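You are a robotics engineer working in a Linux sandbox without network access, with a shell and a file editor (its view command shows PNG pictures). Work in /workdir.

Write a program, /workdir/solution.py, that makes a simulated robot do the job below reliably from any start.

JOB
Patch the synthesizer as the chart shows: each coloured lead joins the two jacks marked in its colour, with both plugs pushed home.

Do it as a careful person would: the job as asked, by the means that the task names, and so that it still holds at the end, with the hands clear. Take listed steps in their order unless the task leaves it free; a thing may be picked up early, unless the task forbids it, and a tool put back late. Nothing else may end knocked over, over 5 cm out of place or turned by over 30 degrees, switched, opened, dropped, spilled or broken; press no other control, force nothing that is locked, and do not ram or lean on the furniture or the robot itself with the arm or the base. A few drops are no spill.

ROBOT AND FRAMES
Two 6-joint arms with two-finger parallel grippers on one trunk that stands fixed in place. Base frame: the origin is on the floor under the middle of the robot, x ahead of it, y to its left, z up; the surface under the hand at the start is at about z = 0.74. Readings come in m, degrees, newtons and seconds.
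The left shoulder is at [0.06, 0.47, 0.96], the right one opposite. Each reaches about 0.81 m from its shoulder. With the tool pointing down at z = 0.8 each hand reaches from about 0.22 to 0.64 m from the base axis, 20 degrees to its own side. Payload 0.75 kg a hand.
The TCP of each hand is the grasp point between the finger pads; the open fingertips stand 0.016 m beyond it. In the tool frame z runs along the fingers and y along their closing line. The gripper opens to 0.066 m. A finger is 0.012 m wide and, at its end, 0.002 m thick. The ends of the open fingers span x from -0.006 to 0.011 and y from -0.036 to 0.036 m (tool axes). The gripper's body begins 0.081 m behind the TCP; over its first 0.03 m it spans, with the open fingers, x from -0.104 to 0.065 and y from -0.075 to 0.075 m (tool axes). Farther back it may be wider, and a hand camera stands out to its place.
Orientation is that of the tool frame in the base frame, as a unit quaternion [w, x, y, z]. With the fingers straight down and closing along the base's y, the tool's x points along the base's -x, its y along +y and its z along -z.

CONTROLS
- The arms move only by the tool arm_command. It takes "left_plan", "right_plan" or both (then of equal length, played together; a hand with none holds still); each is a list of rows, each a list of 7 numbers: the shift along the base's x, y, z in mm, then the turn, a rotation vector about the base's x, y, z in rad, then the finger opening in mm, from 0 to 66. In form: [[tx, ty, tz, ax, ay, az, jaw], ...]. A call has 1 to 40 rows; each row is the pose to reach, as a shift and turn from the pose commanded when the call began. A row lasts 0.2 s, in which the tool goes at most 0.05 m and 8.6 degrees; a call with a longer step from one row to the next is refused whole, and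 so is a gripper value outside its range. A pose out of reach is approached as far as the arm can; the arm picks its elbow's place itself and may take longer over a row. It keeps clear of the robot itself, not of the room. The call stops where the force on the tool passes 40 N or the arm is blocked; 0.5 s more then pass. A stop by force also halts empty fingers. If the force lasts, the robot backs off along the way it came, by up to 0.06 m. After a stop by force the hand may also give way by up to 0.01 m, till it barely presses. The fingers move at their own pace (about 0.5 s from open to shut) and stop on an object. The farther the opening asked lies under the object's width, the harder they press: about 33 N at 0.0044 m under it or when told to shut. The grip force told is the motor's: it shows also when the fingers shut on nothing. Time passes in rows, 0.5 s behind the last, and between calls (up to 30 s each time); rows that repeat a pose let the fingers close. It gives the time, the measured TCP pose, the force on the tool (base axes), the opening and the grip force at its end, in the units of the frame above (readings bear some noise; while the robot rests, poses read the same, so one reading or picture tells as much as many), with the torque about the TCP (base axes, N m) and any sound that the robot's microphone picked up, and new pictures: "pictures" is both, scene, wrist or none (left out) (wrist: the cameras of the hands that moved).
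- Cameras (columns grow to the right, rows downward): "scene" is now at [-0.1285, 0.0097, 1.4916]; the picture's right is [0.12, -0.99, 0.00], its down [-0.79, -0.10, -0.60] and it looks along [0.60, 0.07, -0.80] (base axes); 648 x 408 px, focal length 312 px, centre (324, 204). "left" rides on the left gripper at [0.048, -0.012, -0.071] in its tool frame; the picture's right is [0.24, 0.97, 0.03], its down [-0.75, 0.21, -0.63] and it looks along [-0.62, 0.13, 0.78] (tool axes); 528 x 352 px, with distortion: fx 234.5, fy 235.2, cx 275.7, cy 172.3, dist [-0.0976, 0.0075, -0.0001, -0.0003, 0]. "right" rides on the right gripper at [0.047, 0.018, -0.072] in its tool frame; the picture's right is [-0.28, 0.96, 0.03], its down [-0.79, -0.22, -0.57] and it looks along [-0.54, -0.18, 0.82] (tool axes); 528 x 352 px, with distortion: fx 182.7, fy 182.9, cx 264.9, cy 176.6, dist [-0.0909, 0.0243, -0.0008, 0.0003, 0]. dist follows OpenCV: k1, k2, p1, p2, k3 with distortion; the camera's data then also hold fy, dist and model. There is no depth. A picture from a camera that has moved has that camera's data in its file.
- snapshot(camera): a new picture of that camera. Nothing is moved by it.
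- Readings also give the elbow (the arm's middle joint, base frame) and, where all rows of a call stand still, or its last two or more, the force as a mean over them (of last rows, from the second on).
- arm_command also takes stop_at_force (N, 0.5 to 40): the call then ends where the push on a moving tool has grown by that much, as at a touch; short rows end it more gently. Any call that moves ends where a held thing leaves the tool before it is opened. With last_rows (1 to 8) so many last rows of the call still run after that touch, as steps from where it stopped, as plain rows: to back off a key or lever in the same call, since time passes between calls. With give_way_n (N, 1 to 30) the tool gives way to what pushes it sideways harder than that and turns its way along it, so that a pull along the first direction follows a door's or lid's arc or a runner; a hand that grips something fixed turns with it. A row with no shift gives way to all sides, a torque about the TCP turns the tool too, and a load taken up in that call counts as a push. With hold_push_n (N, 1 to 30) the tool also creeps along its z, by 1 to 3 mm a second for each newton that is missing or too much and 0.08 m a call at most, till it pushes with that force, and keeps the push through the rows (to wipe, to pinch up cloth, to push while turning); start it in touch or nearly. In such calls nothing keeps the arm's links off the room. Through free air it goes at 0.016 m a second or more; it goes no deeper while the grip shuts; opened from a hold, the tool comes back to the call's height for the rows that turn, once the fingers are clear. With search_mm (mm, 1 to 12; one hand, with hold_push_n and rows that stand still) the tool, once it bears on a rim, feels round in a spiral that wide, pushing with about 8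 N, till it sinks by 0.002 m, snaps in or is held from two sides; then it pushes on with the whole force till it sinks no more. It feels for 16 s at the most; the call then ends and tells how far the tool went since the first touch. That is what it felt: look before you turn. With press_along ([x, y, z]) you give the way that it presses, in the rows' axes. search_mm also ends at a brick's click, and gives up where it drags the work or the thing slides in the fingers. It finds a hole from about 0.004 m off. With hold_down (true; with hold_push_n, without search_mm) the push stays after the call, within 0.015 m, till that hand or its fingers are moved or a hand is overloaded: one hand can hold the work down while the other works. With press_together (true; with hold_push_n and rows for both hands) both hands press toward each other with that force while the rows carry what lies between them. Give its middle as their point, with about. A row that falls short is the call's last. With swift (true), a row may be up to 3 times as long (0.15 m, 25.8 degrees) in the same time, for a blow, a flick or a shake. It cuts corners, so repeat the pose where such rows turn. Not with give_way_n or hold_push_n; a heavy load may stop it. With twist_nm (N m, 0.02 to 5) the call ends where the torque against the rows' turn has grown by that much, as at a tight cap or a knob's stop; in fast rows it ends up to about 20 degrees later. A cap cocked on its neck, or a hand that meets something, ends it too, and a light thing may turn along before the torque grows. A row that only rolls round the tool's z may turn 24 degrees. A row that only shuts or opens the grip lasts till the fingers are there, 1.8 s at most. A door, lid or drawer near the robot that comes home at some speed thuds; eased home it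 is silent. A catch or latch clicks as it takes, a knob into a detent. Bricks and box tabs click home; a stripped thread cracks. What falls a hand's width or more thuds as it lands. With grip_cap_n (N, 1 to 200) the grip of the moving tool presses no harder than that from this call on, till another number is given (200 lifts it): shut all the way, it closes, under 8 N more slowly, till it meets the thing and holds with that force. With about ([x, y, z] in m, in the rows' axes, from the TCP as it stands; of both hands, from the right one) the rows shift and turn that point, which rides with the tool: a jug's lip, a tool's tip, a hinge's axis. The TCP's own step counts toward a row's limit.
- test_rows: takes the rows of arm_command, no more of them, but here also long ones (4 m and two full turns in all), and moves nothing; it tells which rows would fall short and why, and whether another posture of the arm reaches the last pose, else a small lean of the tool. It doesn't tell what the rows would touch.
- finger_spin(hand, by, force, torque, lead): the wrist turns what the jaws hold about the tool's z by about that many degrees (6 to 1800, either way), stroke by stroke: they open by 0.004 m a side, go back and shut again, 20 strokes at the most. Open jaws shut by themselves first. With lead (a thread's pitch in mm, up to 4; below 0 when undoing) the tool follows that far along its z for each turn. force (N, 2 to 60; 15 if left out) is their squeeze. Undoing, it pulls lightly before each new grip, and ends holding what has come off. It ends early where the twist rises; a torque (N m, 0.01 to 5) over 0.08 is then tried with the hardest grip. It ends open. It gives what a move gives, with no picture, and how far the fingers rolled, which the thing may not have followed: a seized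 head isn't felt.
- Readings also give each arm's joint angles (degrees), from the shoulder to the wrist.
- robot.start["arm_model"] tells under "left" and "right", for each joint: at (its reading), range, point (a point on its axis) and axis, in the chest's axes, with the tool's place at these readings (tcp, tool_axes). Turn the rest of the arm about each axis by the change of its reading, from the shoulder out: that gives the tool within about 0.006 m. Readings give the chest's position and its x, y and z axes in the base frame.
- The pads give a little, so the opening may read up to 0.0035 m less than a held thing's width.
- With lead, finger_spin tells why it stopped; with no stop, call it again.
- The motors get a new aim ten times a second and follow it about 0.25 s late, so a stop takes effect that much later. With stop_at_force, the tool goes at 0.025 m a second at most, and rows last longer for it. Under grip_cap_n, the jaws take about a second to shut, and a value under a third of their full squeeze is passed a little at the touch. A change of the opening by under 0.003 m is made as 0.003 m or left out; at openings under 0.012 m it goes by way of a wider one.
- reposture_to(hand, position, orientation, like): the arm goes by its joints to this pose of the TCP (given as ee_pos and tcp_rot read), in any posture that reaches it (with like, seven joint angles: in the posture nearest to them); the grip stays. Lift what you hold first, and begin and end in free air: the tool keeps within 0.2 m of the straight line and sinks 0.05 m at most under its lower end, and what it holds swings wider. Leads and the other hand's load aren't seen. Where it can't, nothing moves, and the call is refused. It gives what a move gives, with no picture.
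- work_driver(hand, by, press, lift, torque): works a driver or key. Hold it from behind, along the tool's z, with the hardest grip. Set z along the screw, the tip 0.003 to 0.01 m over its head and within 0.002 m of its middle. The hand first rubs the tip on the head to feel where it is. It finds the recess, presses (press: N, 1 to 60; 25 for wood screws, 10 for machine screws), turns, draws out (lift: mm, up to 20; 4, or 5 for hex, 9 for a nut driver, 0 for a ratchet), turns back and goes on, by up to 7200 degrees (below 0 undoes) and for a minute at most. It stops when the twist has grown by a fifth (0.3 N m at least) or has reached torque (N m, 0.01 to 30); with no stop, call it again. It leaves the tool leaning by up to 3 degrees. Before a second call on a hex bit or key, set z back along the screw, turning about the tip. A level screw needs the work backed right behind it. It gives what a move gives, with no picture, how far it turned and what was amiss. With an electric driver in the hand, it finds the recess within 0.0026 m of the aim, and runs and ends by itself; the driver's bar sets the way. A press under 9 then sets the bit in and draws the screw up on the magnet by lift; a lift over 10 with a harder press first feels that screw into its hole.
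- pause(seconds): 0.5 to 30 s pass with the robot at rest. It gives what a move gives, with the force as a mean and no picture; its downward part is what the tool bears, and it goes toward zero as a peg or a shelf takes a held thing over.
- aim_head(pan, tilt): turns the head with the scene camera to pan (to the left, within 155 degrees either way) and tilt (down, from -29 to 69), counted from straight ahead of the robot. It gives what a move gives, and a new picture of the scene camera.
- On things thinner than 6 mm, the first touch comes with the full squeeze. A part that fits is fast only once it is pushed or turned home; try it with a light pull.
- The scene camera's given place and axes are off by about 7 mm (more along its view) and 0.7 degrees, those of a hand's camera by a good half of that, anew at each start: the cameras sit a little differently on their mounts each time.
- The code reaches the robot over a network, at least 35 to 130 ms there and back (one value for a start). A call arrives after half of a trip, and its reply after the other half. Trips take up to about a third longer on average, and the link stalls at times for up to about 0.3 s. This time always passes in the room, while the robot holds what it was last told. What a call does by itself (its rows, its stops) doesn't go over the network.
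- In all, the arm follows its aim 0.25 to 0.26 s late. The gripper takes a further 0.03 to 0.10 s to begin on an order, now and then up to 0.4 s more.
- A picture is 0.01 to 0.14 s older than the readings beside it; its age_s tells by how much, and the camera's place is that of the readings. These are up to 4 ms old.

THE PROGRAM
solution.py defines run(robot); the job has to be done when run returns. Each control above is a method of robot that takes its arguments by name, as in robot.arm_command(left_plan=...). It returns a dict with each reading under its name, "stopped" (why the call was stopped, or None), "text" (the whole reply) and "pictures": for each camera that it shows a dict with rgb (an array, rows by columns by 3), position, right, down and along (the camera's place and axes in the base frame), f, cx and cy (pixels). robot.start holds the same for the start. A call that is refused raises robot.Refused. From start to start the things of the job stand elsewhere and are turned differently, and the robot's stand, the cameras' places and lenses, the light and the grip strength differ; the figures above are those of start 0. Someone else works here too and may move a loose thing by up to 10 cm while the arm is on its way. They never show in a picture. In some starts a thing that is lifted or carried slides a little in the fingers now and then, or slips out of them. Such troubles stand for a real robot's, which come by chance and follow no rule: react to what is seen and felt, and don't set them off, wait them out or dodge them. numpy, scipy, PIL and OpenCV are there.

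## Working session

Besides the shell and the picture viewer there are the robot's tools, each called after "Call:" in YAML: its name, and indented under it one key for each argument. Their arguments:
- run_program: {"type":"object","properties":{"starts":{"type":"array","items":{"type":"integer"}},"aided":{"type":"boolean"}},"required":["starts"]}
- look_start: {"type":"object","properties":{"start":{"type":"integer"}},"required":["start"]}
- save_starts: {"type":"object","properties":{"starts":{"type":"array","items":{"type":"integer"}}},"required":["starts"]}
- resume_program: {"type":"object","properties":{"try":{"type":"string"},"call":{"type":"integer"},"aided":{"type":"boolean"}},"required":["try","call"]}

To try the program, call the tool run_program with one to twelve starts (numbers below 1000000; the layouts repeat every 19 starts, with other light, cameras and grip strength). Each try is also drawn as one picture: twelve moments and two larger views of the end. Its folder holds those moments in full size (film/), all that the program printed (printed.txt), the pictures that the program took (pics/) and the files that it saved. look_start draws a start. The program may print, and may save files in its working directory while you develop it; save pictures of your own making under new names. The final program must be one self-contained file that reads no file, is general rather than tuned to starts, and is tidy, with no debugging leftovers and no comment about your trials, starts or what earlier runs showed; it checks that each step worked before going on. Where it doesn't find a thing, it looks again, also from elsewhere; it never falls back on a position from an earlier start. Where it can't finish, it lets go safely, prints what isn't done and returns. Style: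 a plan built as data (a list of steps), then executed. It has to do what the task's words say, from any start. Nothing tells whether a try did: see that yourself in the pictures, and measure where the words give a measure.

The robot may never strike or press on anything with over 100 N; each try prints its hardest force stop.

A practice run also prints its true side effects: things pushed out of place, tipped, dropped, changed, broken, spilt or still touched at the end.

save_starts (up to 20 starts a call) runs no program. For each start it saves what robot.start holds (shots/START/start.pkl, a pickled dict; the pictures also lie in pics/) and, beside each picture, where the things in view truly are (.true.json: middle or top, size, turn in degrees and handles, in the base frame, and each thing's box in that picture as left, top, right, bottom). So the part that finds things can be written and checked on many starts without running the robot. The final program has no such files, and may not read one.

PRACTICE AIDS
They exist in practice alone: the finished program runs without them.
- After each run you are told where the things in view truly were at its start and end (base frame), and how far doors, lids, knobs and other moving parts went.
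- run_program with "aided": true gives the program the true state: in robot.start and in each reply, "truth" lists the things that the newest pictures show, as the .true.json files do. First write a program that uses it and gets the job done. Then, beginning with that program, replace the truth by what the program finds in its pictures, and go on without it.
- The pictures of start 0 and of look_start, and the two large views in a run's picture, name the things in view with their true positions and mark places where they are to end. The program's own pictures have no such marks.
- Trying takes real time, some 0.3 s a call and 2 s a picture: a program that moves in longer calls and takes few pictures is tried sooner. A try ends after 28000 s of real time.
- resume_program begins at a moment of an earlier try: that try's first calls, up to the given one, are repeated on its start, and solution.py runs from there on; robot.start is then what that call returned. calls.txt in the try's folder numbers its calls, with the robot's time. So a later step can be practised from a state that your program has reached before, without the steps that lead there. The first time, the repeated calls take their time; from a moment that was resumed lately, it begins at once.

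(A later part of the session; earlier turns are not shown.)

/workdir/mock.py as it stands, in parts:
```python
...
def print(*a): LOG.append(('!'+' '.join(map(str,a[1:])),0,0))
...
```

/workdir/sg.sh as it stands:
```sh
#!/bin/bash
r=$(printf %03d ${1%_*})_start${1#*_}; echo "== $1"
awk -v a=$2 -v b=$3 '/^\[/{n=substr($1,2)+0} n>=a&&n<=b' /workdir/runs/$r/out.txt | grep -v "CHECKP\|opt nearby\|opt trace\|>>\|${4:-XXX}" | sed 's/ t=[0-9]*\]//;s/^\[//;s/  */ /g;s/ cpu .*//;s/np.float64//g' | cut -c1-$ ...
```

View /workdir/v/a.png

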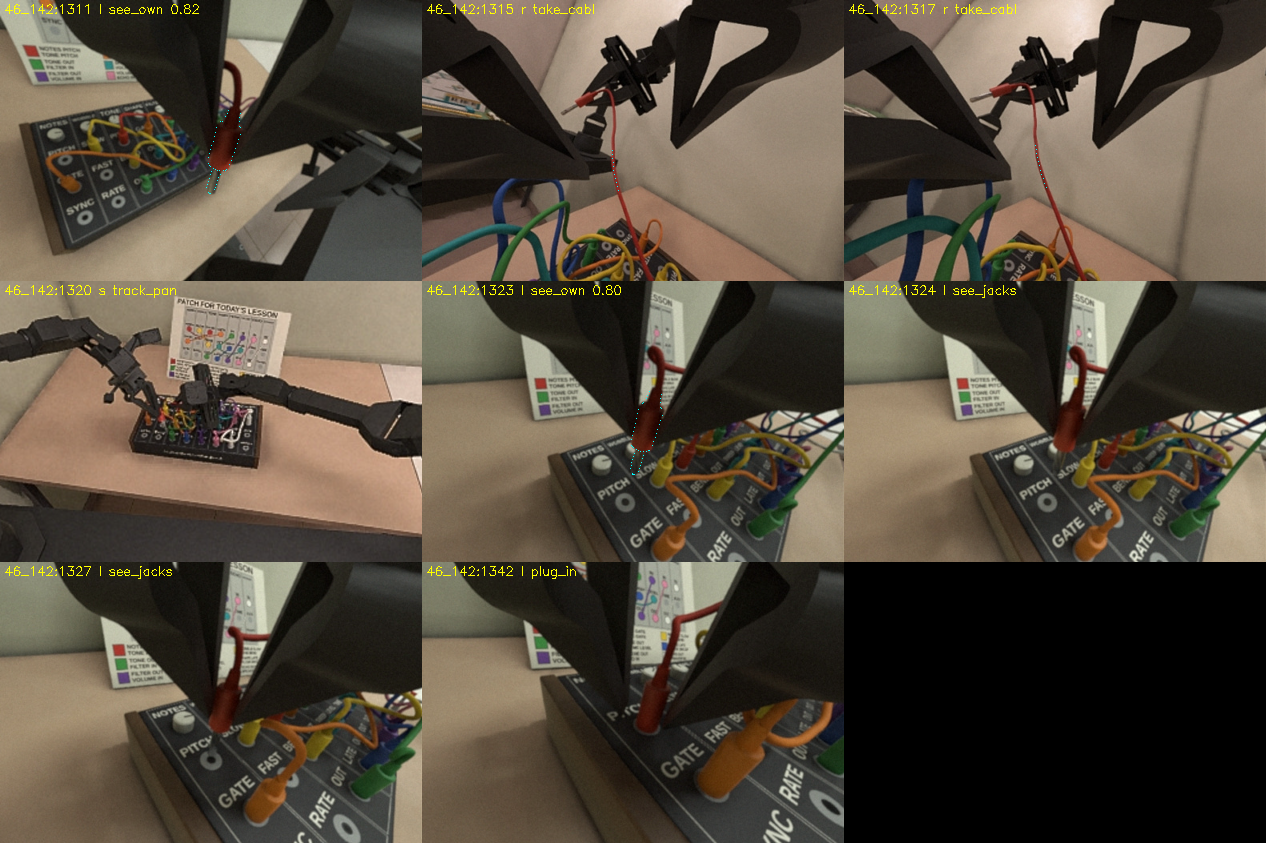

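```bash
cd /workdir && W=200 ./sg.sh 46_142 1296 1319; cat src/hand.py
```

```text
== 46_142
1296 mv withdraw l 509 171 889 e 0.3 0.6 -0.8 F 5 -5 -3 o 23.5
1296 HAND_OVER right red
1296 opt plan_meeting 0.0 0.37 0.15 0.98 0.15 0.37 1.32 -1.16 0.41
1297 mv follow r 254 113 876 e 2.4 -0.5 -1.3 F 6 12 -2 o 4.8 l 463 189 926 e 0.4 -1.0 -0.3 F 1 -0 -4 o 44.5
1298 mv follow r 367 142 961 e 1.5 -0.8 0.1 F 6 10 -4 o 4.8 l 397 213 1004 e 0.3 -0.7 -0.4 F -0 -1 -5 o 44.5
1300 fit see_plug 0.83 d -9.4 -0.5 -2.8 tilt -9.7 1.4
1300 opt plan_take 0.6 0.05 0.41
1301 mv hand_over l 377 169 1013 e 0.8 -0.9 0.9 F -7 8 -4 o 28.3
1302 fit see_plug 0.86 0.83 d -5.9 -5.6 1.0 tilt -8.1 -6.8
1303 mv hand_over l 381 176 1005 e 0.3 -0.2 0.2 F 10 -6 2 o 28.3
1304 fit see_plug 0.94 0.86 d 1.3 0.3 -0.5 tilt 1.7 -0.1
1305 mv take l 383 150 1001 e -0.4 2.2 1.3 F -8 7 -4 o 28.3
1306 grip l 0 12.3 F -5 4 0
1306 closed held 7.0 0.0 25.0 phi 23.3
1307 grip r 16.0 15.7 F 6 10 -3
1308 mv hand_over r 360 118 959 e -0.3 0.5 -0.0 F 6 11 -4 o 15.7
1309 mv hand_over r 356 104 958 e 0.1 0.7 -0.6 F 6 10 -3 o 66.1
1310 fit see_slant 1.19 d -2.5 0.4 1.1 tilt -2.1 0.0
1311 fit see_own 0.82 d -2.3 0.2 1.0 tilt -0.0 1.2
1311 held see_slant 5.4 0.1 26.0 lat 1.2 slid 0.7 0.82
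1311 slant held 5.4 0.1 26.0 phi 21.2 1.19
1311 TAKE_CABLE left red
1311 opt take_cable 2.7 0.32 0.15 1.00 -0.36 0.48 -0.89 1.81 1.23
1311 opt travel 0.1
1312 mv follow l 380 167 1003 e 1.4 -1.0 -0.9 F 10 -7 2 o 12.3 r 406 106 997 e -0.2 -0.3 0.1 F -7 -9 2 o 66.1
1313 mv follow l 361 167 1000 e 0.7 -1.5 -0.5 F 9 -5 0 o 12.3 r 436 99 1014 e -0.7 0.2 1.5 F -8 -8 1 o 66.1
1314 mv follow l 328 162 1019 e 0.8 -0.7 1.0 F 7 -6 1 o 12.3 r 461 85 975 e -0.1 0.3 2.1 F -13 -13 -1 o 66.1
1315 trace 0.88 -13.7 -8.6 -12.5
1316 mv follow r 442 86 955 e -0.3 -0.3 -0.4 F 10 10 -3 o 66.1
1317 trace 0.95 5.1 -9.6 3.3
1317 opt plan_take 0.5 0.06 1.33
1318 mv take_cable r 425 138 938 e -0.7 -0.4 0.6 F -8 -12 1 o 36.1
1319 grip r 0 1.7 F -9 -11 1
1319 closed held 3.2 -0.0 5.9 phi 76.5
1319 PLUG_IN left red 0


# ---------------------------------------------------------------------------------------------- from hand to hand

PIN_SLANT = 1.25
PIVOT = -0.008 * UP    # the point about which a plug turns between the fingertips
FINGER_EDGE = 0.010    # the tool's x at the edge of the fingers that faces the camera
BLOOM = 1.02           # so much larger a plug looks between the dark fingers


def upright(values):
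    """Plug poses from place, lean about x and y, and the heading of the hand that holds it."""
    return pose(turn(values[..., 3:6] * LEVEL) @ leaning(values[..., 5], 0), values[..., :3])


def rolled(plug, angle):
    return plug @ pose(about(Z, -angle))


def dangling(arm, place):
    """A plug that hangs straight down, for an arm that comes to it from its shoulder."""
    return pose(leaning(bearing(place - arm.kin.shoulder), 0), place)


def holding(arm, plug):
    """Joint angles that bring the held plug to a pose."""
    return arm.kin.solve(plug @ inverse(arm.held))


def droop(room, plug):
    """How plainly the cable leaves a plug away from the hand on its x side, from -1 to 1."""
    pull = -UP if room.anchor is None else unit(unit((room.jacks[room.anchor] - plug[..., :3, 3]) * LEVEL) * 0.5 - UP)
    return -dot(pull, plug[..., :3, 0])


def ill_hung(room, catcher, plugs):
    """The cost of a lead's end not hanging just above the loops, over the table and where it is easy to catch."""
    ends = hanging(plugs, room.size)[:, -2]
    local = apply(inverse(room.panel), ends)
    return (excess(-local[:, 0], 0.04, 0.04) + excess(-ends[:, 0], -0.38, 0.04) + ((local[:, 2] - 0.17) / 0.025) ** 2
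            + excess(length(ends - catcher.kin.shoulder), 0.69, 0.03))


def spare_cable(room, plug):
    return slack(room.tail(plug), room.tail(room.home(room.anchor)))


def meeting_place(room, side):
    return [0.4, 0.1 * side, 1.23] if room.anchor is None else room.jacks[room.anchor] + [-0.14, 0, 0.18]


def ill_placed(room, catcher, plugs):
    """The cost of places for the hands to meet at a plug."""
    if room.anchor is None:
        return ill_hung(room, catcher, plugs)
    return excess(spare_cable(room, plugs), 0.06, 0.03) + (length(plugs[:, :3, 3] - meeting_place(room, 0)) / 0.08) ** 2


def see_plug(rig, arm, colour, shots, guesses, spread, drift, part=WHOLE):
    """Add a new shot to the earlier ones, and fit the plug to them all, from one guess after another until it is plain."""
    shots.insert(0, rig.shot(arm, colour, part))
    guesses, most, best = np.reshape(guesses, (-1, 4, 4)), 0.44 - 0.05 * min(rig.retries, 3), None
    for guess in guesses:
        plug, scores = find_plug(shots, guess, spread, drift)
        astray = length(apply(inverse(guess), plug[:3, 3]) / spread[2:])
        oddness = 0.15 * length(guess[:3, 2] - guesses[0, :3, 2]) + excess(astray, 1.5, 4.5)
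        score = scores[0] + 0.2 * max(scores[1:], default=0) - oddness * (len(guesses) > 1)
        if score > most:
            most, best = score + 0.02, plug
        if score > 0.7:
            break
    if best is None:
        raise Trouble("the %s hand does not see the %s plug" % (arm.hand, colour))
    return best


def plan_take(rig, arm, plug, hold, slant):
    """How an arm best takes a plug that is in the air: the plug's pose rolled to suit, and the slant."""
    def cost(v):
        near, far = (arm.kin.solve(grasp(rolled(plug, v[:, 0]), hold, v[:, 1], short)) for short in (0, 0.05))
        return (crowding(rig, {arm: near}, {arm: hold.jaw}) + arm.kin.strain(far) + ((v[:, 1] - slant) / hold.freedom) ** 2
                + 0.3 * length(far - arm.q) + (v[:, 0] / 0.3) ** 2)

    roll, slant = feasible(rig, cost, [0, slant], [0.6, 0.7 * hold.freedom], 200, 5)
    return rolled(plug, roll), slant


def side_view(rig, arm, plug, hold, slant, short, fixed=None, aside=0.6):
    """Joint angles from which an arm sees a plug from another side than it will take it from."""
    shares = np.array([-1, -0.75, -0.5, 0.5, 0.75, 1])
    postures = arm.kin.solve(grasp(rolled(plug, shares * aside), hold, slant, short))
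    costs = crowding(rig, {arm: postures}, wary=0.01, fixed=fixed) - 2.4 * np.abs(shares) - rig.retries * DICE.random(6)
    if costs.min() > UNBEARABLE:
        raise Trouble("there is no room for the %s hand to look" % arm.hand)
    return postures[np.argmin(costs)]


def take(rig, arm, hold, slant, plug, play):
    rig.go(arm, grasp(plug, hold, slant, 0.015), grasp(plug, hold, slant), speed=0.04)
    close_on(rig, arm, hold, plug, plug[:3, 0], play)


def plan_meeting(rig, giver, hold, slant):
    """Where a hand takes a plug over: the plug's pose as the giver holds it, as the taker will, and the slant."""
    room, taker = rig.room, rig.other(giver)

    def cost(v):
        given = upright(v)
        taken = rolled(given, v[:, 6] - v[:, 5])
        postures = {giver: holding(giver, given), taker: taker.kin.solve(grasp(taken, hold, v[:, 7]))}
        total = (crowding(rig, postures, {giver: 1000 * giver.hold.width + 10, taker: hold.jaw})
                 + sum(taker.kin.strain(taker.kin.solve(grasp(taken, hold, v[:, 7], short))) for short in (-0.012, 0.06))
                 + giver.kin.strain(holding(giver, given @ pose(position=[0.04, 0, 0]))) + ((v[:, 7] - slant) / hold.freedom) ** 2
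                 + excess(-droop(room, given), -0.1, 0.1) + excess(np.cos(v[:, 6] - v[:, 5]), -0.3, 0.15))
        if hold is READY:
            total += (excess(-droop(room, taken), -0.15, 0.1) + excess(-np.cos(v[:, 6] - v[:, 5]), 0.8, 0.2)
                      + length(v[:, 3:5] if room.anchor is None else (v[:, 3:5] - [0.16 * taker.side, 0.37]) / 0.15) ** 2)
        return total + ill_placed(room, giver if hold is READY else taker, given)

    place = meeting_place(room, taker.side)
    leans = [(0, 0.2)] if hold is READY else [(0, 0.3), (0, 1.2), (0.8 * giver.side, 0.5)]
    guesses = [[*place, *lean, -giver.side * a, giver.side * (2.1 - a), slant] for lean in leans for a in (0.6, 1.4)]
    values = feasible(rig, cost, guesses, [0.05, 0.06, 0.03, 0.2, 0.2, 0.4, 0.4, hold.freedom], 800, 14)
    return upright(values), rolled(upright(values), values[6] - values[5]), values[7]


def see_own(rig, arm, colour, guess, spread):
    """The pose in the tool's frame of a plug between the fingers, or None. A white one takes on any colour there."""
    view, size = rig.look(arm).at(arm.mount), rig.room.size

    def behind_finger(places):
        passing = view.eye + (places - view.eye) * (FINGER_EDGE - view.eye[0]) / (places[:, :1] - view.eye[0])
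        return (places[:, 0] < FINGER_EDGE) & (passing[:, 1] * np.sign(view.eye[1]) > BODY_RADIUS * size - 0.0004)

    if colour == "white":
        core = sample(view.rgb, view.project(apply(guess, np.outer(np.linspace(-0.034, -0.002, 10), UP)))).astype(np.float32)
        view.rgb = view.rgb * (110 / arm.tint.gain / (1 + core[np.argsort(core.sum(axis=1))[5:]].mean(axis=0)))
    shot = Shot(view, arm.tint, colour, size * BLOOM, OWN, KNOWN)
    shot.leave_out(guess, behind_finger)
    plug, scores = find_plug([shot], guess, spread)
    return plug if scores[0] > 0.25 else None


def see_held(rig, arm, colour, doubt=0.002):
    """Where a hand sees its own plug, which is unsure by `doubt` along the plug, and how far it has slid (None: not seen)."""
    held = see_own(rig, arm, colour, centred(arm.held, arm.hold), [0.002, 0.015, 0.002, 0.001, doubt])
    if held is None:
        return arm.held, None
    sight, change = unit(held[:3, 3] - arm.mount[:3, 3]), apply(held, PIVOT) - apply(arm.held, PIVOT)
    weights = held[:3, :3] * [1, 1, 0.002 / doubt]
    back = dot(sight @ weights, change @ weights) / (1.5 + length(sight @ weights) ** 2)
    return shifted(held, -sight * back), abs(np.cross(sight, change)[1])


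def see_slant(rig, arm, colour, doubt):
    """A hand's own camera cannot tell how its plug slants, but the other hand's can."""
    guess = arm.tool @ arm.held
    plug, scores = find_plug([rig.shot(rig.other(arm), colour, FRONT_ONLY)], guess, [doubt, 0.003, 0.003, 0.003, 0.003])
    if scores[0] > 0.45:
        arm.held = arm.held @ pose(about(Y, np.arcsin(dot(plug[:3, 2], guess[:3, 0]))), PIVOT) @ pose(position=-PIVOT)
    arm.held, slid = see_held(rig, arm, colour, 0.025 * doubt)
    station = apply(inverse(arm.held), UP * READY.depth)[2]
    if not ((slid is not None or scores[0] > 0.45) and 0.21 < arm.held[0, 2] < 0.56 and abs(station - READY.station) < 0.007):
        arm.hold = ASKEW


def show_plug(rig, arm, colour):
    """Hold a plug that may have turned in the fingers before the other hand's camera."""
    helper = rig.other(arm)
    beside = pose(position=[-0.01, -0.04 * np.sign(helper.mount[1, 3]) * bool(helper.hold), 0])

    def postures(v):
        tool = grasp(rolled(upright(v), v[..., 6] - v[..., 5]), BY_PIN, v[..., 7], 0.055) @ beside
        return {arm: holding(arm, upright(v)), helper: helper.kin.solve(tool)}

    def cost(v):
        return (crowding(rig, postures(v), wary=0.01) + (np.cos(v[:, 6] - v[:, 5]) / 0.3 + 1) ** 2
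                + ((v[:, 7] - PIN_SLANT) / 0.3) ** 2 + 5 * dot(v[:, 3:5], v[:, 3:5])
                + 0.5 * ill_placed(rig.room, helper, upright(v)))

    helper.jaw = 0.0 if helper.hold else WIDE
    travel(rig, postures(feasible(rig, cost, [*meeting_place(rig.room, 0), 0, 0, -arm.side, arm.side, PIN_SLANT],
                                  [0.05, 0.06, 0.03, 0.2, 0.2, 0.4, 0.4, 0.2], 600, 12)), 0.15)
    see_slant(rig, arm, colour, 0.25)


def hand_over(rig, giver, colour, hold, slant):
    """Pass the plug that one hand holds to the other hand. That hand looks until two of its views agree."""
    taker, pivot = rig.other(giver), UP * giver.hold.station
    if rig.retries % 3 == 2:
        giver.held = giver.gripped    # it may wrongly have been seen as turned
    given, taken, slant = plan_meeting(rig, giver, hold, slant)
    taker.jaw, shots, offering = hold.jaw + 16, [], holding(giver, given)
    travel(rig, {giver: offering, taker: side_view(rig, taker, taken, hold, slant, 0.07, offering)}, 0.15)
    rig.call("pause", seconds=0.5)
    guesses = given @ pose(about(Y, np.array([0, 0.4, -0.4, 0.8, -0.8, 1.2, -1.2, 1.6, -1.6])), pivot) @ pose(position=-pivot)
    plug = see_plug(rig, taker, colour, shots, guesses, [0.2, 0.07, 0.007, 0.007, 0.007], 0.0005, giver.hold.part)
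    if dot(plug[:3, 2], given[:3, 2]) < np.cos(0.35):
        giver.held = centred(inverse(giver.tool) @ plug, giver.hold)
        raise Trouble("the %s plug has turned in the %s hand" % (colour, giver.hand))
    plug, slant = plan_take(rig, taker, pose(frame(plug[:3, 2], taken[:3, 0]), plug[:3, 3]), hold, slant)
    taker.jaw = hold.jaw
    for look in range(3):
        if look == 1:
            rig.move({taker: [side_view(rig, taker, plug, hold, slant, 0.03, aside=0.35)]}, 0.06)
        else:
            rig.go(taker, *grasp(plug, hold, slant, np.array([0.05, 0.025])[bool(look):]))
        before, plug = plug, see_plug(rig, taker, colour, shots, plug, [0.1, 0.1, 0.004, 0.004, 0.004], 0.0005, giver.hold.part)
        del shots[1:]
        if length(plug[:3, 2] - before[:3, 2]) < 0.1 and length(plug[:3, 3] - before[:3, 3]) < 0.007:
            break
    take(rig, taker, hold, slant, plug, 0.00058 + 0.00015 * rig.retries if hold is READY else 0.0025)
    let_go(rig, giver, 1000 * giver.hold.width + 10)
    rig.go(giver, shifted(giver.tool, given[:3, 0] * 0.025))
    giver.jaw = WIDE if hold is READY else giver.jaw
    rig.go(giver, shifted(giver.tool, given[:3, 0] * 0.015))
    if hold is READY:
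        see_slant(rig, taker, colour, 0.08)


def watch_swing(rig, arm, colour, plug):
    """A dangling plug's pose amid its swing, and how far it swings toward the hand and away."""
    seen, phases = [], []
    for _ in range(4):
        phases.append(rig.call("pause", seconds=0.65)["time"] * np.sqrt(9.81 / CABLE_LENGTH))
        seen.append(see_plug(rig, arm, colour, [], plug, [0.04, 0.06, 0.008, 0.008, 0.002], 0.001))
    terms = np.vstack([vector(1, np.cos(phases), np.sin(phases)), 0.1 * np.eye(3)[1:]])
    waves = np.linalg.lstsq(terms, np.vstack([apply(inverse(plug), np.array(seen)[:, :3, 3]), np.zeros((2, 3))]))[0]
    return pose(frame(np.mean(seen, axis=0)[:3, 2], plug[:3, 0]), apply(plug, waves[0])), length(waves[1:, 0])


def hang_anew(rig, worker):
    """Let the lead dangle in another place."""
    helper = rig.other(worker)

    def cost(v):
        return (crowding(rig, {worker: holding(worker, upright(v))}, wary=0.02, fixed=parked(helper))
                + ill_hung(rig.room, helper, upright(v)) + excess(-droop(rig.room, upright(v)), -0.15, 0.1)
                + 4 * dot(v[:, 3:5], v[:, 3:5]))

    values = feasible(rig, cost, [*meeting_place(rig.room, 0), 0, 0.2, -0.8 * worker.side], [0.03, 0.04, 0.03, 0.2, 0.2, 0.4])
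    travel(rig, {worker: holding(worker, upright(values)), helper: parked(helper)}, 0.15)


def catch_other_end(rig, worker, colour):
    """While the working hand holds one plug up, the other hand takes the dangling one by its pin."""
    helper, shots = rig.other(worker), []
    if rig.retries or ill_hung(rig.room, helper, (worker.tool @ worker.held)[None]) > 6:
        hang_anew(rig, worker)
    plug = dangling(helper, hanging(worker.tool @ worker.held, rig.room.size)[-2])
    plug, slant = plan_take(rig, helper, plug, BY_PIN, PIN_SLANT)
    helper.jaw = WIDE
    travel(rig, {helper: side_view(rig, helper, shifted(plug, UP * 0.035), BY_PIN, 1.1, 0.08)})
    crooks = pose(turn(0.6 * np.vstack([np.zeros(3), heading(np.arange(6))])), -UP * 0.05) @ pose(position=UP * 0.05)
    plug = see_plug(rig, helper, colour, shots, plug @ crooks, [0.15, 0.15, 0.025, 0.025, 0.015], 0.004)
    for short in (0.05, 0.025):
        plug, slant = plan_take(rig, helper, plug, BY_PIN, PIN_SLANT)
        travel(rig, {helper: helper.kin.solve(grasp(plug, BY_PIN, slant, short))}, 0.1)
        plug = see_plug(rig, helper, colour, shots, plug, [0.15, 0.15, 0.008, 0.008, 0.006], 0.004)
    for _ in range(6):
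        plug, swing = watch_swing(rig, helper, colour, plug)
        if swing < 0.004:
            break
    helper.jaw = BY_PIN.jaw
    take(rig, helper, BY_PIN, slant, shifted(plug, plug[:3, 0] * 0.0015), 0.004)


def take_cable(rig, worker, colour):
    """While the working hand draws the cable out from the first plug, the other hand takes its middle."""
    room, helper = rig.room, rig.other(worker)
    foot = room.tail(room.home(room.anchor))[:3, 3]

    def middles(v):
        chord = room.tail(upright(v))[..., :3, 3] - foot
        return pose(frame(-chord, -heading(v[..., 6])), foot + 0.44 * chord + UP * 0.025)

    def cost(v):
        near, far = (helper.kin.solve(grasp(middles(v), BY_CABLE, v[:, 7], short)) for short in (-0.02, 0.07))
        return (crowding(rig, {worker: holding(worker, upright(v)), helper: near}, {helper: BY_CABLE.jaw}, 0.03)
                + arm_crowding(room, helper, far, WIDE, 0.02) + excess(np.abs(near[:, 3::2]), 2.0, 0.3).sum(axis=1)
                + excess(spare_cable(room, upright(v)), 0.03, 0.01) + excess(-droop(room, upright(v)), -0.3, 0.15)
                + dot(v[:, 3:5], v[:, 3:5]) + ((v[:, 7] - PIN_SLANT) / BY_CABLE.freedom) ** 2
                + ((v[:, 2] - foot[2] - 0.17) / 0.03) ** 2)

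    guess = [*foot + [-0.12, 0.08 * worker.side, 0.17], 0, 0.4, -0.8 * worker.side, 0.8 * worker.side, PIN_SLANT]
    values = feasible(rig, cost, guess, [0.05, 0.06, 0.03, 0.2, 0.2, 0.4, 0.4, 0.2], 600, 12)
    helper.jaw, middle, offering = WIDE, middles(values), holding(worker, upright(values))
    travel(rig, {worker: offering, helper: side_view(rig, helper, middle, BY_CABLE, values[7], 0.08, offering)}, 0.15)
    shot = rig.shot(helper, colour)
    points, plain = trace_cable(shot, apply(middle, np.outer(np.linspace(-0.025, 0.025, 11), UP)),
                                unit(np.cross(middle[:3, 2], middle[:3, 3] - shot.view.eye)))
    travel(rig, {helper: helper.kin.solve(grasp(middle, BY_CABLE, values[7], 0.07))}, 0.1)
    points, again = trace_cable(rig.shot(helper, colour), points, unit(points - shot.view.eye))
    if min(plain, again) < 0.33:
        raise Trouble("the %s hand does not see the %s cable" % (helper.hand, colour))
    middle, slant = plan_take(rig, helper, pose(frame(points[-1] - points[0], middle[:3, 0]), points[5]), BY_CABLE, PIN_SLANT)
    helper.jaw = BY_CABLE.jaw
    rig.go(helper, grasp(middle, BY_CABLE, slant, 0.035), grasp(middle, BY_CABLE, slant))
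    close_on(rig, helper, BY_CABLE, middle, middle[:3, 0])
```

```bash
cd /workdir && python - <<'E'
import cv2,numpy as np
a=cv2.imread('runs/046_start142/pics/1320_scene.png')
b=cv2.imread('runs/046_start142/film/11_2089s.png')
print(a is None or a.shape,b.shape)
import glob
print(sorted(glob.glob('runs/046_start142/pics/13*'))[-10:])
f=cv2.imread('runs/046_start142/film.png');print(f.shape)
cv2.imwrite('v/a.png',f[int(f.shape[0]*0.55):])
E
```

```text
True (400, 640, 3)
['runs/046_start142/pics/1378_left.json', 'runs/046_start142/pics/1378_left.png', 'runs/046_start142/pics/1379_left.json', 'runs/046_start142/pics/1379_left.png', 'runs/046_start142/pics/1382_left.json', 'runs/046_start142/pics/1382_left.png', 'runs/046_start142/pics/1397_left.json', 'runs/046_start142/pics/1397_left.png', 'runs/046_start142/pics/139_left.json', 'runs/046_start142/pics/139_left.png']
(1000, 1280, 3)[ WARN:0@0.006] global loadsave.cpp:275 findDecoder imread_('runs/046_start142/pics/1320_scene.png'): can't open/read file: check file path/integrity
```

View /workdir/v/a.png

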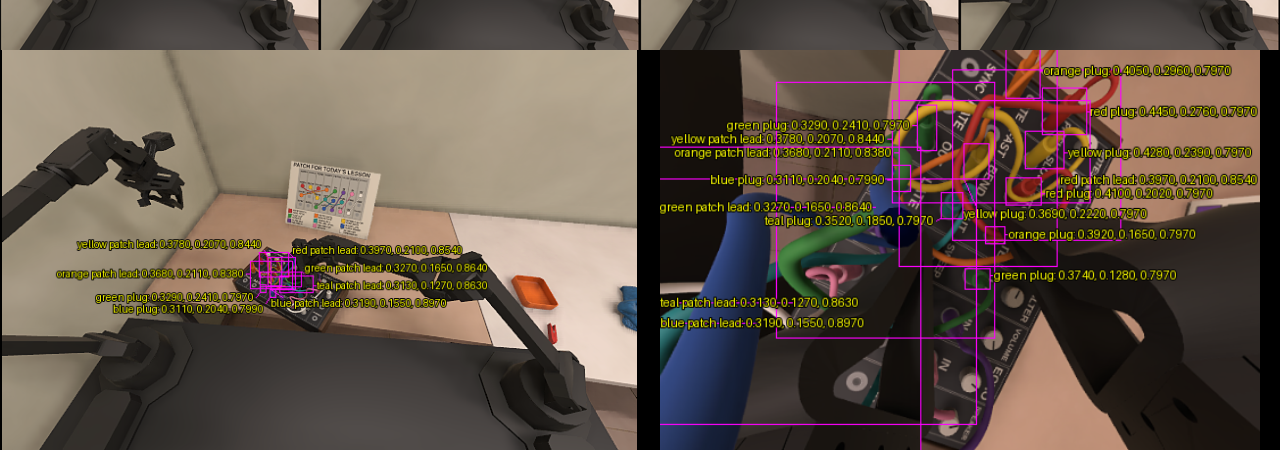

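```bash
cd /workdir && cat dev.py; cat exp/harness.py | head -90; sed -n 1,60p exp/full.py
```

```text
import pickle,glob,os,sys
def load(*names):
    src=''.join(open(f'/workdir/src/{n}.py').read() for n in names)
    open('/tmp/_all.py','w').write(src)
    exec(compile(src,'/tmp/_all.py','exec'),sys._getframe(1).f_globals)
import numpy as np,cv2
from scipy.spatial.transform import Rotation
np.set_printoptions(precision=4,suppress=True,linewidth=200)
def toolof(r,h):
    w=list(r[h+'_tcp_rot']);T=np.eye(4);T[:3,:3]=Rotation.from_quat(w[1:]+w[:1]).as_matrix();T[:3,3]=r[h+'_ee_pos'];return T
def rundir(n): return glob.glob(f'/workdir/runs/{int(n):03d}_*')[0]
def log(n): return pickle.load(open(rundir(n)+'/log.pkl','rb'))
def save(name,rgb): cv2.imwrite('/workdir/v/'+name+'.png',np.ascontiguousarray(rgb[...,::-1]) if rgb.ndim==3 else rgb)
def logof(name): return pickle.load(open('/workdir/runs/'+name+'/log.pkl','rb'))
import zlib,io
def loadall():
    src=''.join(open(f'/workdir/src/{n}.py').read() for n in open('/workdir/src/ORDER').read().split())
    p=f'/tmp/_all{os.getpid()%4}.py';open(p,'w').write(src)
    exec(compile(src,p,'exec'),sys._getframe(1).f_globals)
def kept(path):
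    g=sys.modules['__main__'].__dict__
    class U(pickle.Unpickler):
        def persistent_load(self,p): return None if p=='robot' else g[p]
    if not path.startswith('/'): path='/workdir/runs/'+path
    o=U(io.BytesIO(zlib.decompress(open(path,'rb').read()))).load()
    if hasattr(o[0],'arms'):
        for t in [a.tint for a in o[0].arms]+[o[0].head_tint]: t.__dict__={**g['Tint']().__dict__,**t.__dict__}
    return o
rad=np.radians
def drawplug(view,plug,size,px=300,label='',span=.05):
    g=sys.modules['__main__'].__dict__
    P,_=g['outline'](view.eye,plug[None,:3,3],plug[None,:3,2],size,g['MARKS']);p=view.project(P[0])
    c=view.project(plug[:3,3]-.004*plug[:3,2]);half=max(np.abs(p-c).max()*1.35,20)
    k=px/2/half;sg=-1 if view.rgb.shape[0]==352 else 1
    M=np.array([[sg*k,0,px/2-sg*k*c[0]],[0,sg*k,px/2-sg*k*c[1]]])
    im=cv2.warpAffine(view.rgb,M,(px,px),flags=cv2.INTER_CUBIC)
    for q in p@M[:,:2].T+M[:,2]: cv2.circle(im,tuple(int(round(x*16)) for x in q),16,(0,255,255),-1,cv2.LINE_AA,4)
    cv2.putText(im,label,(3,12),0,.4,(255,255,0),1)
    return im
def grid(ims,cols,name='a'):
    ims=list(ims)
    while len(ims)%cols: ims.append(ims[0]*0)
    save(name,np.vstack([np.hstack(ims[i:i+cols]) for i in range(0,len(ims),cols)]))
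def oldrig(s):
    "a rig from the survey checkpoints of run 008, in the new form"
    g=sys.modules['__main__'].__dict__
    rig,sv=kept(f'008_start{s}/state_95.bin')[:2]
    rig.arms=[rig.arms['left'],rig.arms['right']];room=rig.room=g['Room'](sv.__dict__['panel'],sv.__dict__['size'])
    v=kept(f'008_start{s}/keep_73_scene.bin');rig.head_picture=v.picture;rig.head_error=np.linalg.inv(v.told)@v.place
    rig.head_tint=g['Tint']();rig.head_tint.learn(v,room.panel,room.size)
    room.chart,room.chart_size,_=g['find_chart'](v,rig.head_tint,room.table)
    for a,n in zip(rig.arms,('87_scanleft','92_scanright')):
        a.hold=a.held=None;a.tint=g['Tint']();a.tint.learn(kept(f'008_start{s}/keep_{n}.bin'),room.panel,room.size);a.reading=g['parked'](a)-a.offset
    return rig
PAIRS={'red': (0, 2), 'orange': (3, 8), 'yellow': (1, 10), 'green': (4, 18), 'teal': (11, 13), 'blue': (12, 19), 'purple': (5, 20), 'pink': (6, 21), 'white': (7, 22)}
def views(run):
    "({n: View}, entries, fits, rig) of a run"
    g=sys.modules['__main__'].__dict__;run=str(run)
    d=rundir(run) if run.isdigit() else '/workdir/runs/%03d_start%s'%(int(run.split('_')[0]),run.split('_')[1])
    V,F=pickle.load(open(d+'/views.pkl','rb'))
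    class L(dict):
        def __missing__(s,n): e=V[n];s[n]=g['View']({**e['picture'],'rgb':cv2.imdecode(e['picture']['rgb'],1)},e['place']);return s[n]
    rig=kept(sorted(glob.glob(d+'/state_*'),key=lambda p:int(p.split('_')[-1][:-4]))[0])[0];W=L()
    def shot(n,part=None,colour=None,favour=4):
        c=V[n]['cam'];return g['Shot'](W[n],rig.head_tint if c=='scene' else rig.arms[c=='right'].tint,colour or V[n]['colour'],rig.room.size,part or g['WHOLE'],favour)
    return shot,V,F,rig


# ---------------------------------------------------------------- development harness
import pickle, builtins, traceback, base64, zlib, io
np.set_printoptions(precision=4, suppress=True, linewidth=200)
rad = np.radians
_out = open("out.txt", "w")
def print(*a, **k): builtins.print(*a, **k, file=_out, flush=True)
class _Pickler(pickle.Pickler):
    def persistent_id(self, o):
        if isinstance(o, Proxy): return "robot"
        if isinstance(o, Hold): return next(n for n in ("BY_PIN", "BY_BODY", "READY", "ASKEW", "BY_CABLE") if globals()[n] is o)
        if isinstance(o, type) and globals().get(o.__name__) is o and o.__module__ == Proxy.__module__: return o.__name__
class _Unpickler(pickle.Unpickler):
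    def persistent_load(self, p): return PROXY if p == "robot" else globals()[p]
def _dumps(o):
    b = io.BytesIO(); _Pickler(b).dump(o); return zlib.compress(b.getvalue(), 1)
def checkpoint(state, tag=""):
    open("state_%d.bin" % PROXY.n, "wb").write(_dumps(state)); print("CHECKPOINT", PROXY.n, tag)
def keep(name, o):
    open("keep_%d_%s.bin" % (PROXY.n, name), "wb").write(_dumps(o))
def note(*a):
    print("[%d t=%.0f]" % (PROXY.n, PROXY.t), *a)
class Proxy:
    def __init__(self, robot):
        self.r = robot; self.start = robot.start; self.Refused = robot.Refused; self.log = []; self.n = RESUME_CALL * (robot.start['time'] > 0); self.t = 0; self.rig = None
    def __getattr__(self, name):
        f = getattr(self.r, name)
        def g(**kw):
            self.n += 1
            r = f(**kw)
            self.t = r.get("time", self.t)
            e = dict(r); e["pictures"] = {c: {**p, "rgb": zlib.crc32(np.ascontiguousarray(p["rgb"]).tobytes())} for c, p in (r.get("pictures") or {}).items()}
            self.log.append((self.n, name, kw, e))
            extra = [l for l in r.get("text", "").split("\n") if any(w in l for w in ("sound", "heard", "short", "stopp", "click", "thud"))]
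            if extra: note("   >>", extra)
            return r
        return g
def run(robot):
    global PROXY
    PROXY = Proxy(robot)
    try:
        main(PROXY, _Unpickler(io.BytesIO(zlib.decompress(base64.b64decode(STATE)))).load() if STATE and PROXY.n else None)
    except Exception:
        print("\n".join(l for l in traceback.format_exc().split("\n")[3:] if l.strip(" ~^"))); builtins.print("EXC")
    finally:
        pickle.dump(PROXY.log, open("log.pkl", "wb"))
def show(arm, goal=None, tag=""):
    t = arm.tool
    e = "" if goal is None else "err %s %s" % (((t - goal)[:3, 3] * 1000).round(1), np.degrees(rotvec(t[:3, :3] @ goal[:3, :3].T)).round(1))
    note(tag, arm.hand, t[:3, 3], e, "q", np.degrees(arm.q).round(), "F", arm.force, "open", arm.opening)
def grasp_on(plug,s,h,phi,depth=.009):
    a=plug[:3,2];h=unit(h-np.dot(h,a)*a)
    ax=frame(a*np.cos(phi)+h*np.sin(phi),a*np.sin(phi)-h*np.cos(phi))
    return pose(ax,plug[:3,3]+a*s-ax@[.002,0,depth])
def moved(T,d): return pose(T[:3,:3],T[:3,3]+d)
def pshow(tag,p,arm,sc=None):
    h=inverse(arm.tool)@p
    note(tag,np.round(sc,2) if sc else '',p[:3,3],p[:3,2],'in',arm.hand,(h[:3,3]*1e3).round(1),np.degrees([np.arctan2(h[0,2],h[2,2]),h[1,2]]).round(1))
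import sys, time
def _f(x, k=1, n=1):
    return " ".join(("%%.%df" % n) % v for v in np.ravel(x) * k)
def _caller(d=2):
    f = sys._getframe(d)
    while f.f_code.co_name in ("feasible", "w", "<lambda>", "<genexpr>", "go", "reach", "<listcomp>"): f = f.f_back
    return f.f_code.co_name
def _wrap(owner, name, after):
    d = owner if isinstance(owner, dict) else None
    f = d[name] if d else getattr(owner, name)
    def w(*a, **k):
        t0 = time.process_time(); r = f(*a, **k); after(_caller(), r, time.process_time() - t0, *a, **k); return r
    if d: d[name] = w
    else: setattr(owner, name, w)
VIEWS, FITS, G = {}, [], globals()
def _seen(who, v, dt, rig, arm=None):
    v.picture["n"] = PROXY.n
    VIEWS[PROXY.n] = dict(who=who if who != "shot" else _caller(4), cam=arm.hand if arm else "scene", place=v.place, tool=arm.tool if arm else None, jaw=arm.opening if arm else 0, colour=NOW[0],
                          picture={**v.picture, "rgb": cv2.imencode(".jpg", v.rgb, [cv2.IMWRITE_JPEG_QUALITY, 96, cv2.IMWRITE_JPEG_SAMPLING_FACTOR, cv2.IMWRITE_JPEG_SAMPLING_FACTOR_444])[1]})
def _fit(who, r, dt, shots, guess, spread, *a, **k):
    FITS.append(dict(who=who, n=[s.view.picture["n"] for s in shots], colour=shots[0].colour, guess=guess, spread=spread, plug=r[0], scores=r[1]))
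    d = inverse(guess) @ r[0]
    if who != "fitted": note("  fit", who, _f(r[1], 1, 2), "d", _f(d[:3, 3], 1e3), "tilt", _f(d[:2, 2], 57.3))
def _min(who, r, dt, *a, **k):
    if who not in ("plan_seating", "find_chart", "search_plug"): note("  opt", who, "%.1f" % r[1], _f(r[0], 1, 2) if len(r[0]) < 12 else "", "cpu %.1f" % dt)
def _move(who, r, dt, rig, paths, *a, **k):
    note("  mv", who, *["%s %s e %s F %s o %.1f" % (m.hand[0], _f(m.tool[:3, 3], 1e3, 0), _f((m.tool - m.kin.forward(p[-1]))[:3, 3], 1e3), _f(rig.reply[m.hand + "_force"], 1, 0), m.opening * 1e3) for m, p in paths.items()])
def _held(arm): return "held %s phi %.1f" % (_f(arm.held[:3, 3], 1e3), np.degrees(np.arctan2(arm.held[0, 2], arm.held[2, 2])))
NOW = [None]
_wrap(Rig, "look", _seen); _wrap(Rig, "look_round", _seen); _wrap(G, "find_plug", _fit); _wrap(G, "minimise", _min); _wrap(Rig, "move", _move)
_wrap(Rig, "grip", lambda who, r, dt, rig, arm, jaw: note("  grip", arm.hand[0], jaw, "%.1f" % (arm.opening * 1e3), "F", _f(rig.reply[arm.hand + "_force"], 1, 0)))
_wrap(G, "close_on", lambda who, r, dt, rig, arm, *a: note("  closed", _held(arm)))
_wrap(G, "sight_panel", lambda who, r, dt, v, panel, *a: note("  rings", who, r and len(r[1])))
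_wrap(G, "watch_swing", lambda who, r, dt, rig, arm, c, p: note("  swing %.1f" % (r[1] * 1e3), _f(apply(inverse(p), r[0][:3, 3]), 1e3)))
def _tip(rig, p):
    d = apply(p, UP * PIN_LENGTH * rig.room.size) - rig.room.jacks; return _f(d[np.argmin(length(d))], 1e3)
_wrap(G, "loose_plugs", lambda who, r, dt, *a: note("  loose", [(_f(p[:3, 3], 1e3, 0), round(s, 2)) for p, s in r]))
SEAT = [None]
def _st(): s = SEAT[0]; return _f(about(Z, -s.forward) @ s.tip, 1e3)
_wrap(Seating, "__init__", lambda who, r, dt, s, *a: SEAT.__setitem__(0, s))
def _aimed(who, r, dt, s, *a): note("  aim", _held(s.arm), "fix", _f(apply(s.fix, s.arm.tool[:3, 3]) - s.arm.tool[:3, 3], 1e3), "tip", _st())
_wrap(Seating, "take_aim", _aimed)
def _sh(who, r, dt, rig, arm, colour, *a):
    note("  held " + who, _f(r[0][:3, 3], 1e3), "lat %.1f slid %.1f" % (np.degrees(r[0][1, 2]), -1 if r[1] is None else r[1] * 1e3), _f(FITS[-1]["scores"], 1, 2))
    FITS[-1]["plug"] = arm.tool @ r[0]
_wrap(G, "see_held", _sh)
_wrap(G, "see_slant", lambda who, r, dt, rig, arm, *a: note("  slant", _held(arm), _f(FITS[-2]["scores"], 1, 2)))
def _stroked(who, r, dt, s, aside, h):
    note("  @", "dry" if h > 0 else "dip", _st(), "F", _f(s.rig.reply[s.arm.hand + "_force"], 1, 0))
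def _missed(who, r, dt, s, n, *a):
    if who == "find_hole" and (n[-1] == 12 or s.tip[2] < -0.006):
        note("  @ deep", _st(), n[-1])
        if s.tip[2] > -0.006: s.rig.look(s.arm)
def _laid(who, r, dt, rig, *a): rig.look_round()
_wrap(Seating, "press", _missed); _wrap(G, "lay_cable", lambda who, r, dt, rig, h, *a: rig.look(h))
_wrap(Seating, "stroke", _stroked)
_wrap(Seating, "press", lambda who, r, dt, s, n, *a: note("  @ press", n[-1], a, "SNAP" * s.rig.snapped, _st(), "lean", _f((about(Z, -s.forward) @ (s.fix @ s.arm.tool @ s.arm.held)[:3, 2])[:2], 57.3), "F", _f(s.rig.reply[s.arm.hand + "_force"], 1, 0)))
def _announce(name):
    f = G[name]
    def w(rig, *a, **k):
```

```bash
cd /workdir && cat src/arm.py
```

```text
# ---------------------------------------------------------------------------------------------- the arms

STIFFNESS = np.array([45.0, 215.0, 220.0, 55.0, 88.0, 15.0])     # N m per rad that a joint lags its aim
STICTION = np.radians([0.31, 0.53, 0.39, 0.09, 0.07, 0.27])       # lag at which a joint begins to move
SAG = np.array([0.0, 0.64, 0.62, 0.73, 0.78, 0.0])               # share of the arm's weight that makes it sag
WIDE = 66.0


class Arm:
    """One arm: where it truly is, what it holds, and the aims that bring its soft, sticky joints to a place."""

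    def __init__(self, hand, start):
        self.hand, self.side = hand, 1 if hand == "left" else -1
        self.kin = Kinematics(start["arm_model"][hand], pose(np.array(start["chest axes"]).T, start["chest position"]))
        self.offset, self.way, self.lag_error = np.zeros(6), np.zeros(6), np.zeros((2, 6))
        self.jaw, self.tint, self.stuck = WIDE, Tint(), False
        self.hold, self.held = None, None    # the kind of hold on a plug, and that plug's pose in the tool's frame
        self.gripped = None                  # that pose as the fingers shut
        self.picture = start["pictures"][hand]
        self.update(start)
        self.told_mount = self.mount = inverse(self.kin.forward(self.reading)) @ View(self.picture).told
        self.guess_aim()

    def update(self, reply):
        joints = self.kin.read(reply[self.hand + "_joint angles"])
        tool = self.kin.forward(joints)
        axes, pivots = self.kin.axes(joints)
        slope = np.cross(axes, tool[:3, 3] - pivots).T
        self.reading = joints + np.linalg.pinv(slope, 0.05) @ (reply[self.hand + "_ee_pos"] - tool[:3, 3])
        self.opening, self.force = reply[self.hand + "_opening"], np.array(reply[self.hand + "_force"])

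    def guess_aim(self):
        self.aim, self.aim_known = self.kin.forward(self.reading), False

    @property
    def q(self):
        return self.reading + self.offset

    @property
    def tool(self):
        return self.kin.forward(self.q)

    @property
    def view(self):
        return View(self.picture, self.tool @ self.mount)

    def grips(self, hold):
        """Whether the shut fingers stand as far apart as they do in this hold."""
        return max(hold.width - 0.0048, 0.0009) < self.opening < hold.width + 0.0025

    def lag(self, q, way):
        """How far the aim has to lie beyond q for joints that arrive there going this way (-1, 0, 1)."""
        learnt = (self.lag_error[0] * (1 - way) + self.lag_error[1] * (1 + way)) / 2
        return -SAG * self.kin.weight(q) / STIFFNESS + way * STICTION + learnt

    def straight(self, *tools):
        """Joint angles along straight lines through tool poses."""
        path = [self.q]
        for tool in tools:
            first = self.kin.forward(path[-1])
            change = np.r_[rotvec(tool[:3, :3] @ first[:3, :3].T), tool[:3, 3] - first[:3, 3]]
            count = 1 + int(max(length(change[:3]) / 0.1, length(change[3:]) / 0.015))
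            path.extend(self.kin.solve(nudged(first, np.outer(np.arange(1, count + 1) / count, change))))
        if self.kin.leeway(np.array(path[1:])).min() < -0.1 or np.abs(np.diff(path, axis=0)).max() > 1.0:
            raise Trouble("the %s arm cannot go straight there" % self.hand)
        return path[1:]

    def aims(self, path, loads):
        """The poses to command for joint angles and added joint torques."""
        aims, last = [], self.q
        for q, load in zip(path, loads):
            moving = np.abs(q - last) > 0.0012
            self.way = np.where(moving, np.sign(q - last), self.way if aims else 0.0)
            last = np.where(moving, q, last)
            aims.append(self.kin.forward(q - self.offset + self.lag(q, self.way) + load / STIFFNESS))
        return aims

    def row(self, aim):
        return np.r_[(aim[:3, 3] - self.aim[:3, 3]) * 1000, rotvec(aim[:3, :3] @ self.aim[:3, :3].T), self.jaw].tolist()

    def learn_lag(self, goal):
        """After a free move, take up what the joints that moved fell short by."""
        short = goal - self.q
        for joint in np.nonzero((self.way != 0) & (np.abs(short) < 0.025))[0]:
            self.lag_error[int(self.way[joint] > 0), joint] += 0.08 * short[joint]
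        self.lag_error = np.clip(self.lag_error, -0.015, 0.015)


class Rig:
    """Both arms and the head, with what is known of the room."""

    def __init__(self, robot):
        self.robot, self.reply = robot, robot.start
        self.arms = [Arm(hand, robot.start) for hand in ("left", "right")]
        self.head_picture, self.head_error, self.head_tint = robot.start["pictures"]["scene"], pose(), Tint()
        self.room, self.snapped = None, False
        self.retries = 0    # how often the action at hand has failed

    def call(self, control, **arguments):
        try:
            self.reply = getattr(self.robot, control)(**arguments)
        except self.robot.Refused as refusal:
            raise Trouble("%s was refused: %s" % (control, refusal))
        for arm in self.arms:
            arm.update(self.reply)
        self.snapped |= "snap" in str(self.reply.get("heard"))
        return self.reply

    def check_holds(self):
        for arm in self.arms:
            if arm.hold and not arm.grips(arm.hold):
                raise Trouble("the %s hand has lost its hold" % arm.hand)

    def other(self, arm):
        return self.arms[arm is self.arms[0]]

    @property
    def scene(self):
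        view = View(self.head_picture)
        return view.at(view.told @ self.head_error)

    def look_round(self):
        self.head_picture = self.robot.snapshot(camera="scene")["pictures"]["scene"]
        return self.scene

    def look(self, arm):
        arm.picture = self.robot.snapshot(camera=arm.hand)["pictures"][arm.hand]
        return arm.view

    def shot(self, arm, colour, part=WHOLE, favour=KNOWN):
        return Shot(self.look(arm), arm.tint, colour, self.room.size, part, favour)

    def fix_aim(self, arm):
        """In free air: give the arm an aim in absolute terms, so that it is known exactly."""
        if not arm.aim_known:
            aim = arm.kin.forward(arm.reading + arm.lag(arm.q, np.zeros(6)))
            self.call("reposture_to", hand=arm.hand, position=aim[:3, 3].tolist(),
                      orientation=np.roll(Rotation.from_matrix(aim[:3, :3]).as_quat(), 1).tolist(),
                      like=list(self.reply[arm.hand + "_joint angles"]))
            arm.aim, arm.aim_known = aim, True

    def command(self, aims):
        """Send one aim a row to each of the given arms."""
        plans = {arm.hand + "_plan": [arm.row(aim) for aim in aims[arm]] for arm in aims}
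        steps = np.diff(list(plans.values()), axis=1, prepend=0)
        swift = bool(np.any((length(steps[..., :3]) > 48) | (length(steps[..., 3:6]) > 0.145)))
        reply = self.call("arm_command", swift=swift, **plans)
        hitch = reply["stopped"] or ("out of reach" in reply["text"] and "out of reach")
        for arm in aims:
            arm.aim = aims[arm][-1]
            if hitch:
                arm.stuck = arm.hand in hitch
                arm.guess_aim()
        if hitch:
            raise Trouble("a move was stopped: %s" % hitch)

    def play(self, paths, loads=0.0):
        """Take arms through one set of joint angles a row."""
        count = max(len(path) for path in paths.values())
        for first in range(0, count, 40):
            part = slice(first, first + 40)
            self.command({arm: arm.aims(path[part], np.broadcast_to(loads, (count, 6))[part]) for arm, path in paths.items()})

    def move(self, paths, speed=0.2, free=True):
        """Take arms along equally many joint waypoints, easing in and out; `speed` is the top speed in m/s."""
        corners = np.array([np.vstack([arm.q, path]) for arm, path in paths.items()]).swapaxes(0, 1)
        dense = np.vstack([corners[:1]] + [np.linspace(a, b, 2 + int(np.abs(b - a).max() / 0.1))[1:]
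                                           for a, b in zip(corners, corners[1:])]).swapaxes(0, 1)
        steps = np.diff([arm.kin.forward(joints) for arm, joints in zip(paths, dense)], axis=1)
        spin = min(0.55, 0.15 + 4 * speed)
        clock = np.r_[0, np.cumsum(1e-6 + np.max([length(steps[..., :3, 3]) / speed,
                                                  length(length(steps[..., :3, :3])) / np.sqrt(2) / spin,
                                                  np.abs(np.diff(dense, axis=1)).max(axis=2) / (1.3 * spin)], axis=(0, 1)))]
        count = int(np.ceil(clock[-1] / 0.2)) + 2
        pace = np.minimum(1, np.minimum(np.arange(1, count + 1) / 2, np.arange(count, 0, -1) / 3 - 0.2))
        times = np.cumsum(pace) / pace.sum() * clock[-1]
        self.play({arm: np.column_stack([np.interp(times, clock, joint) for joint in joints.T])
                   for arm, joints in zip(paths, dense)})
        for arm, path in paths.items():
            if free and arm.aim_known:
                arm.learn_lag(path[-1])

    def go(self, arm, *tools, speed=0.06, free=True):
        self.move({arm: arm.straight(*tools)}, speed, free)

    def grip(self, arm, jaw):
        arm.jaw = float(jaw)
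        self.command({arm: [arm.aim]})
```

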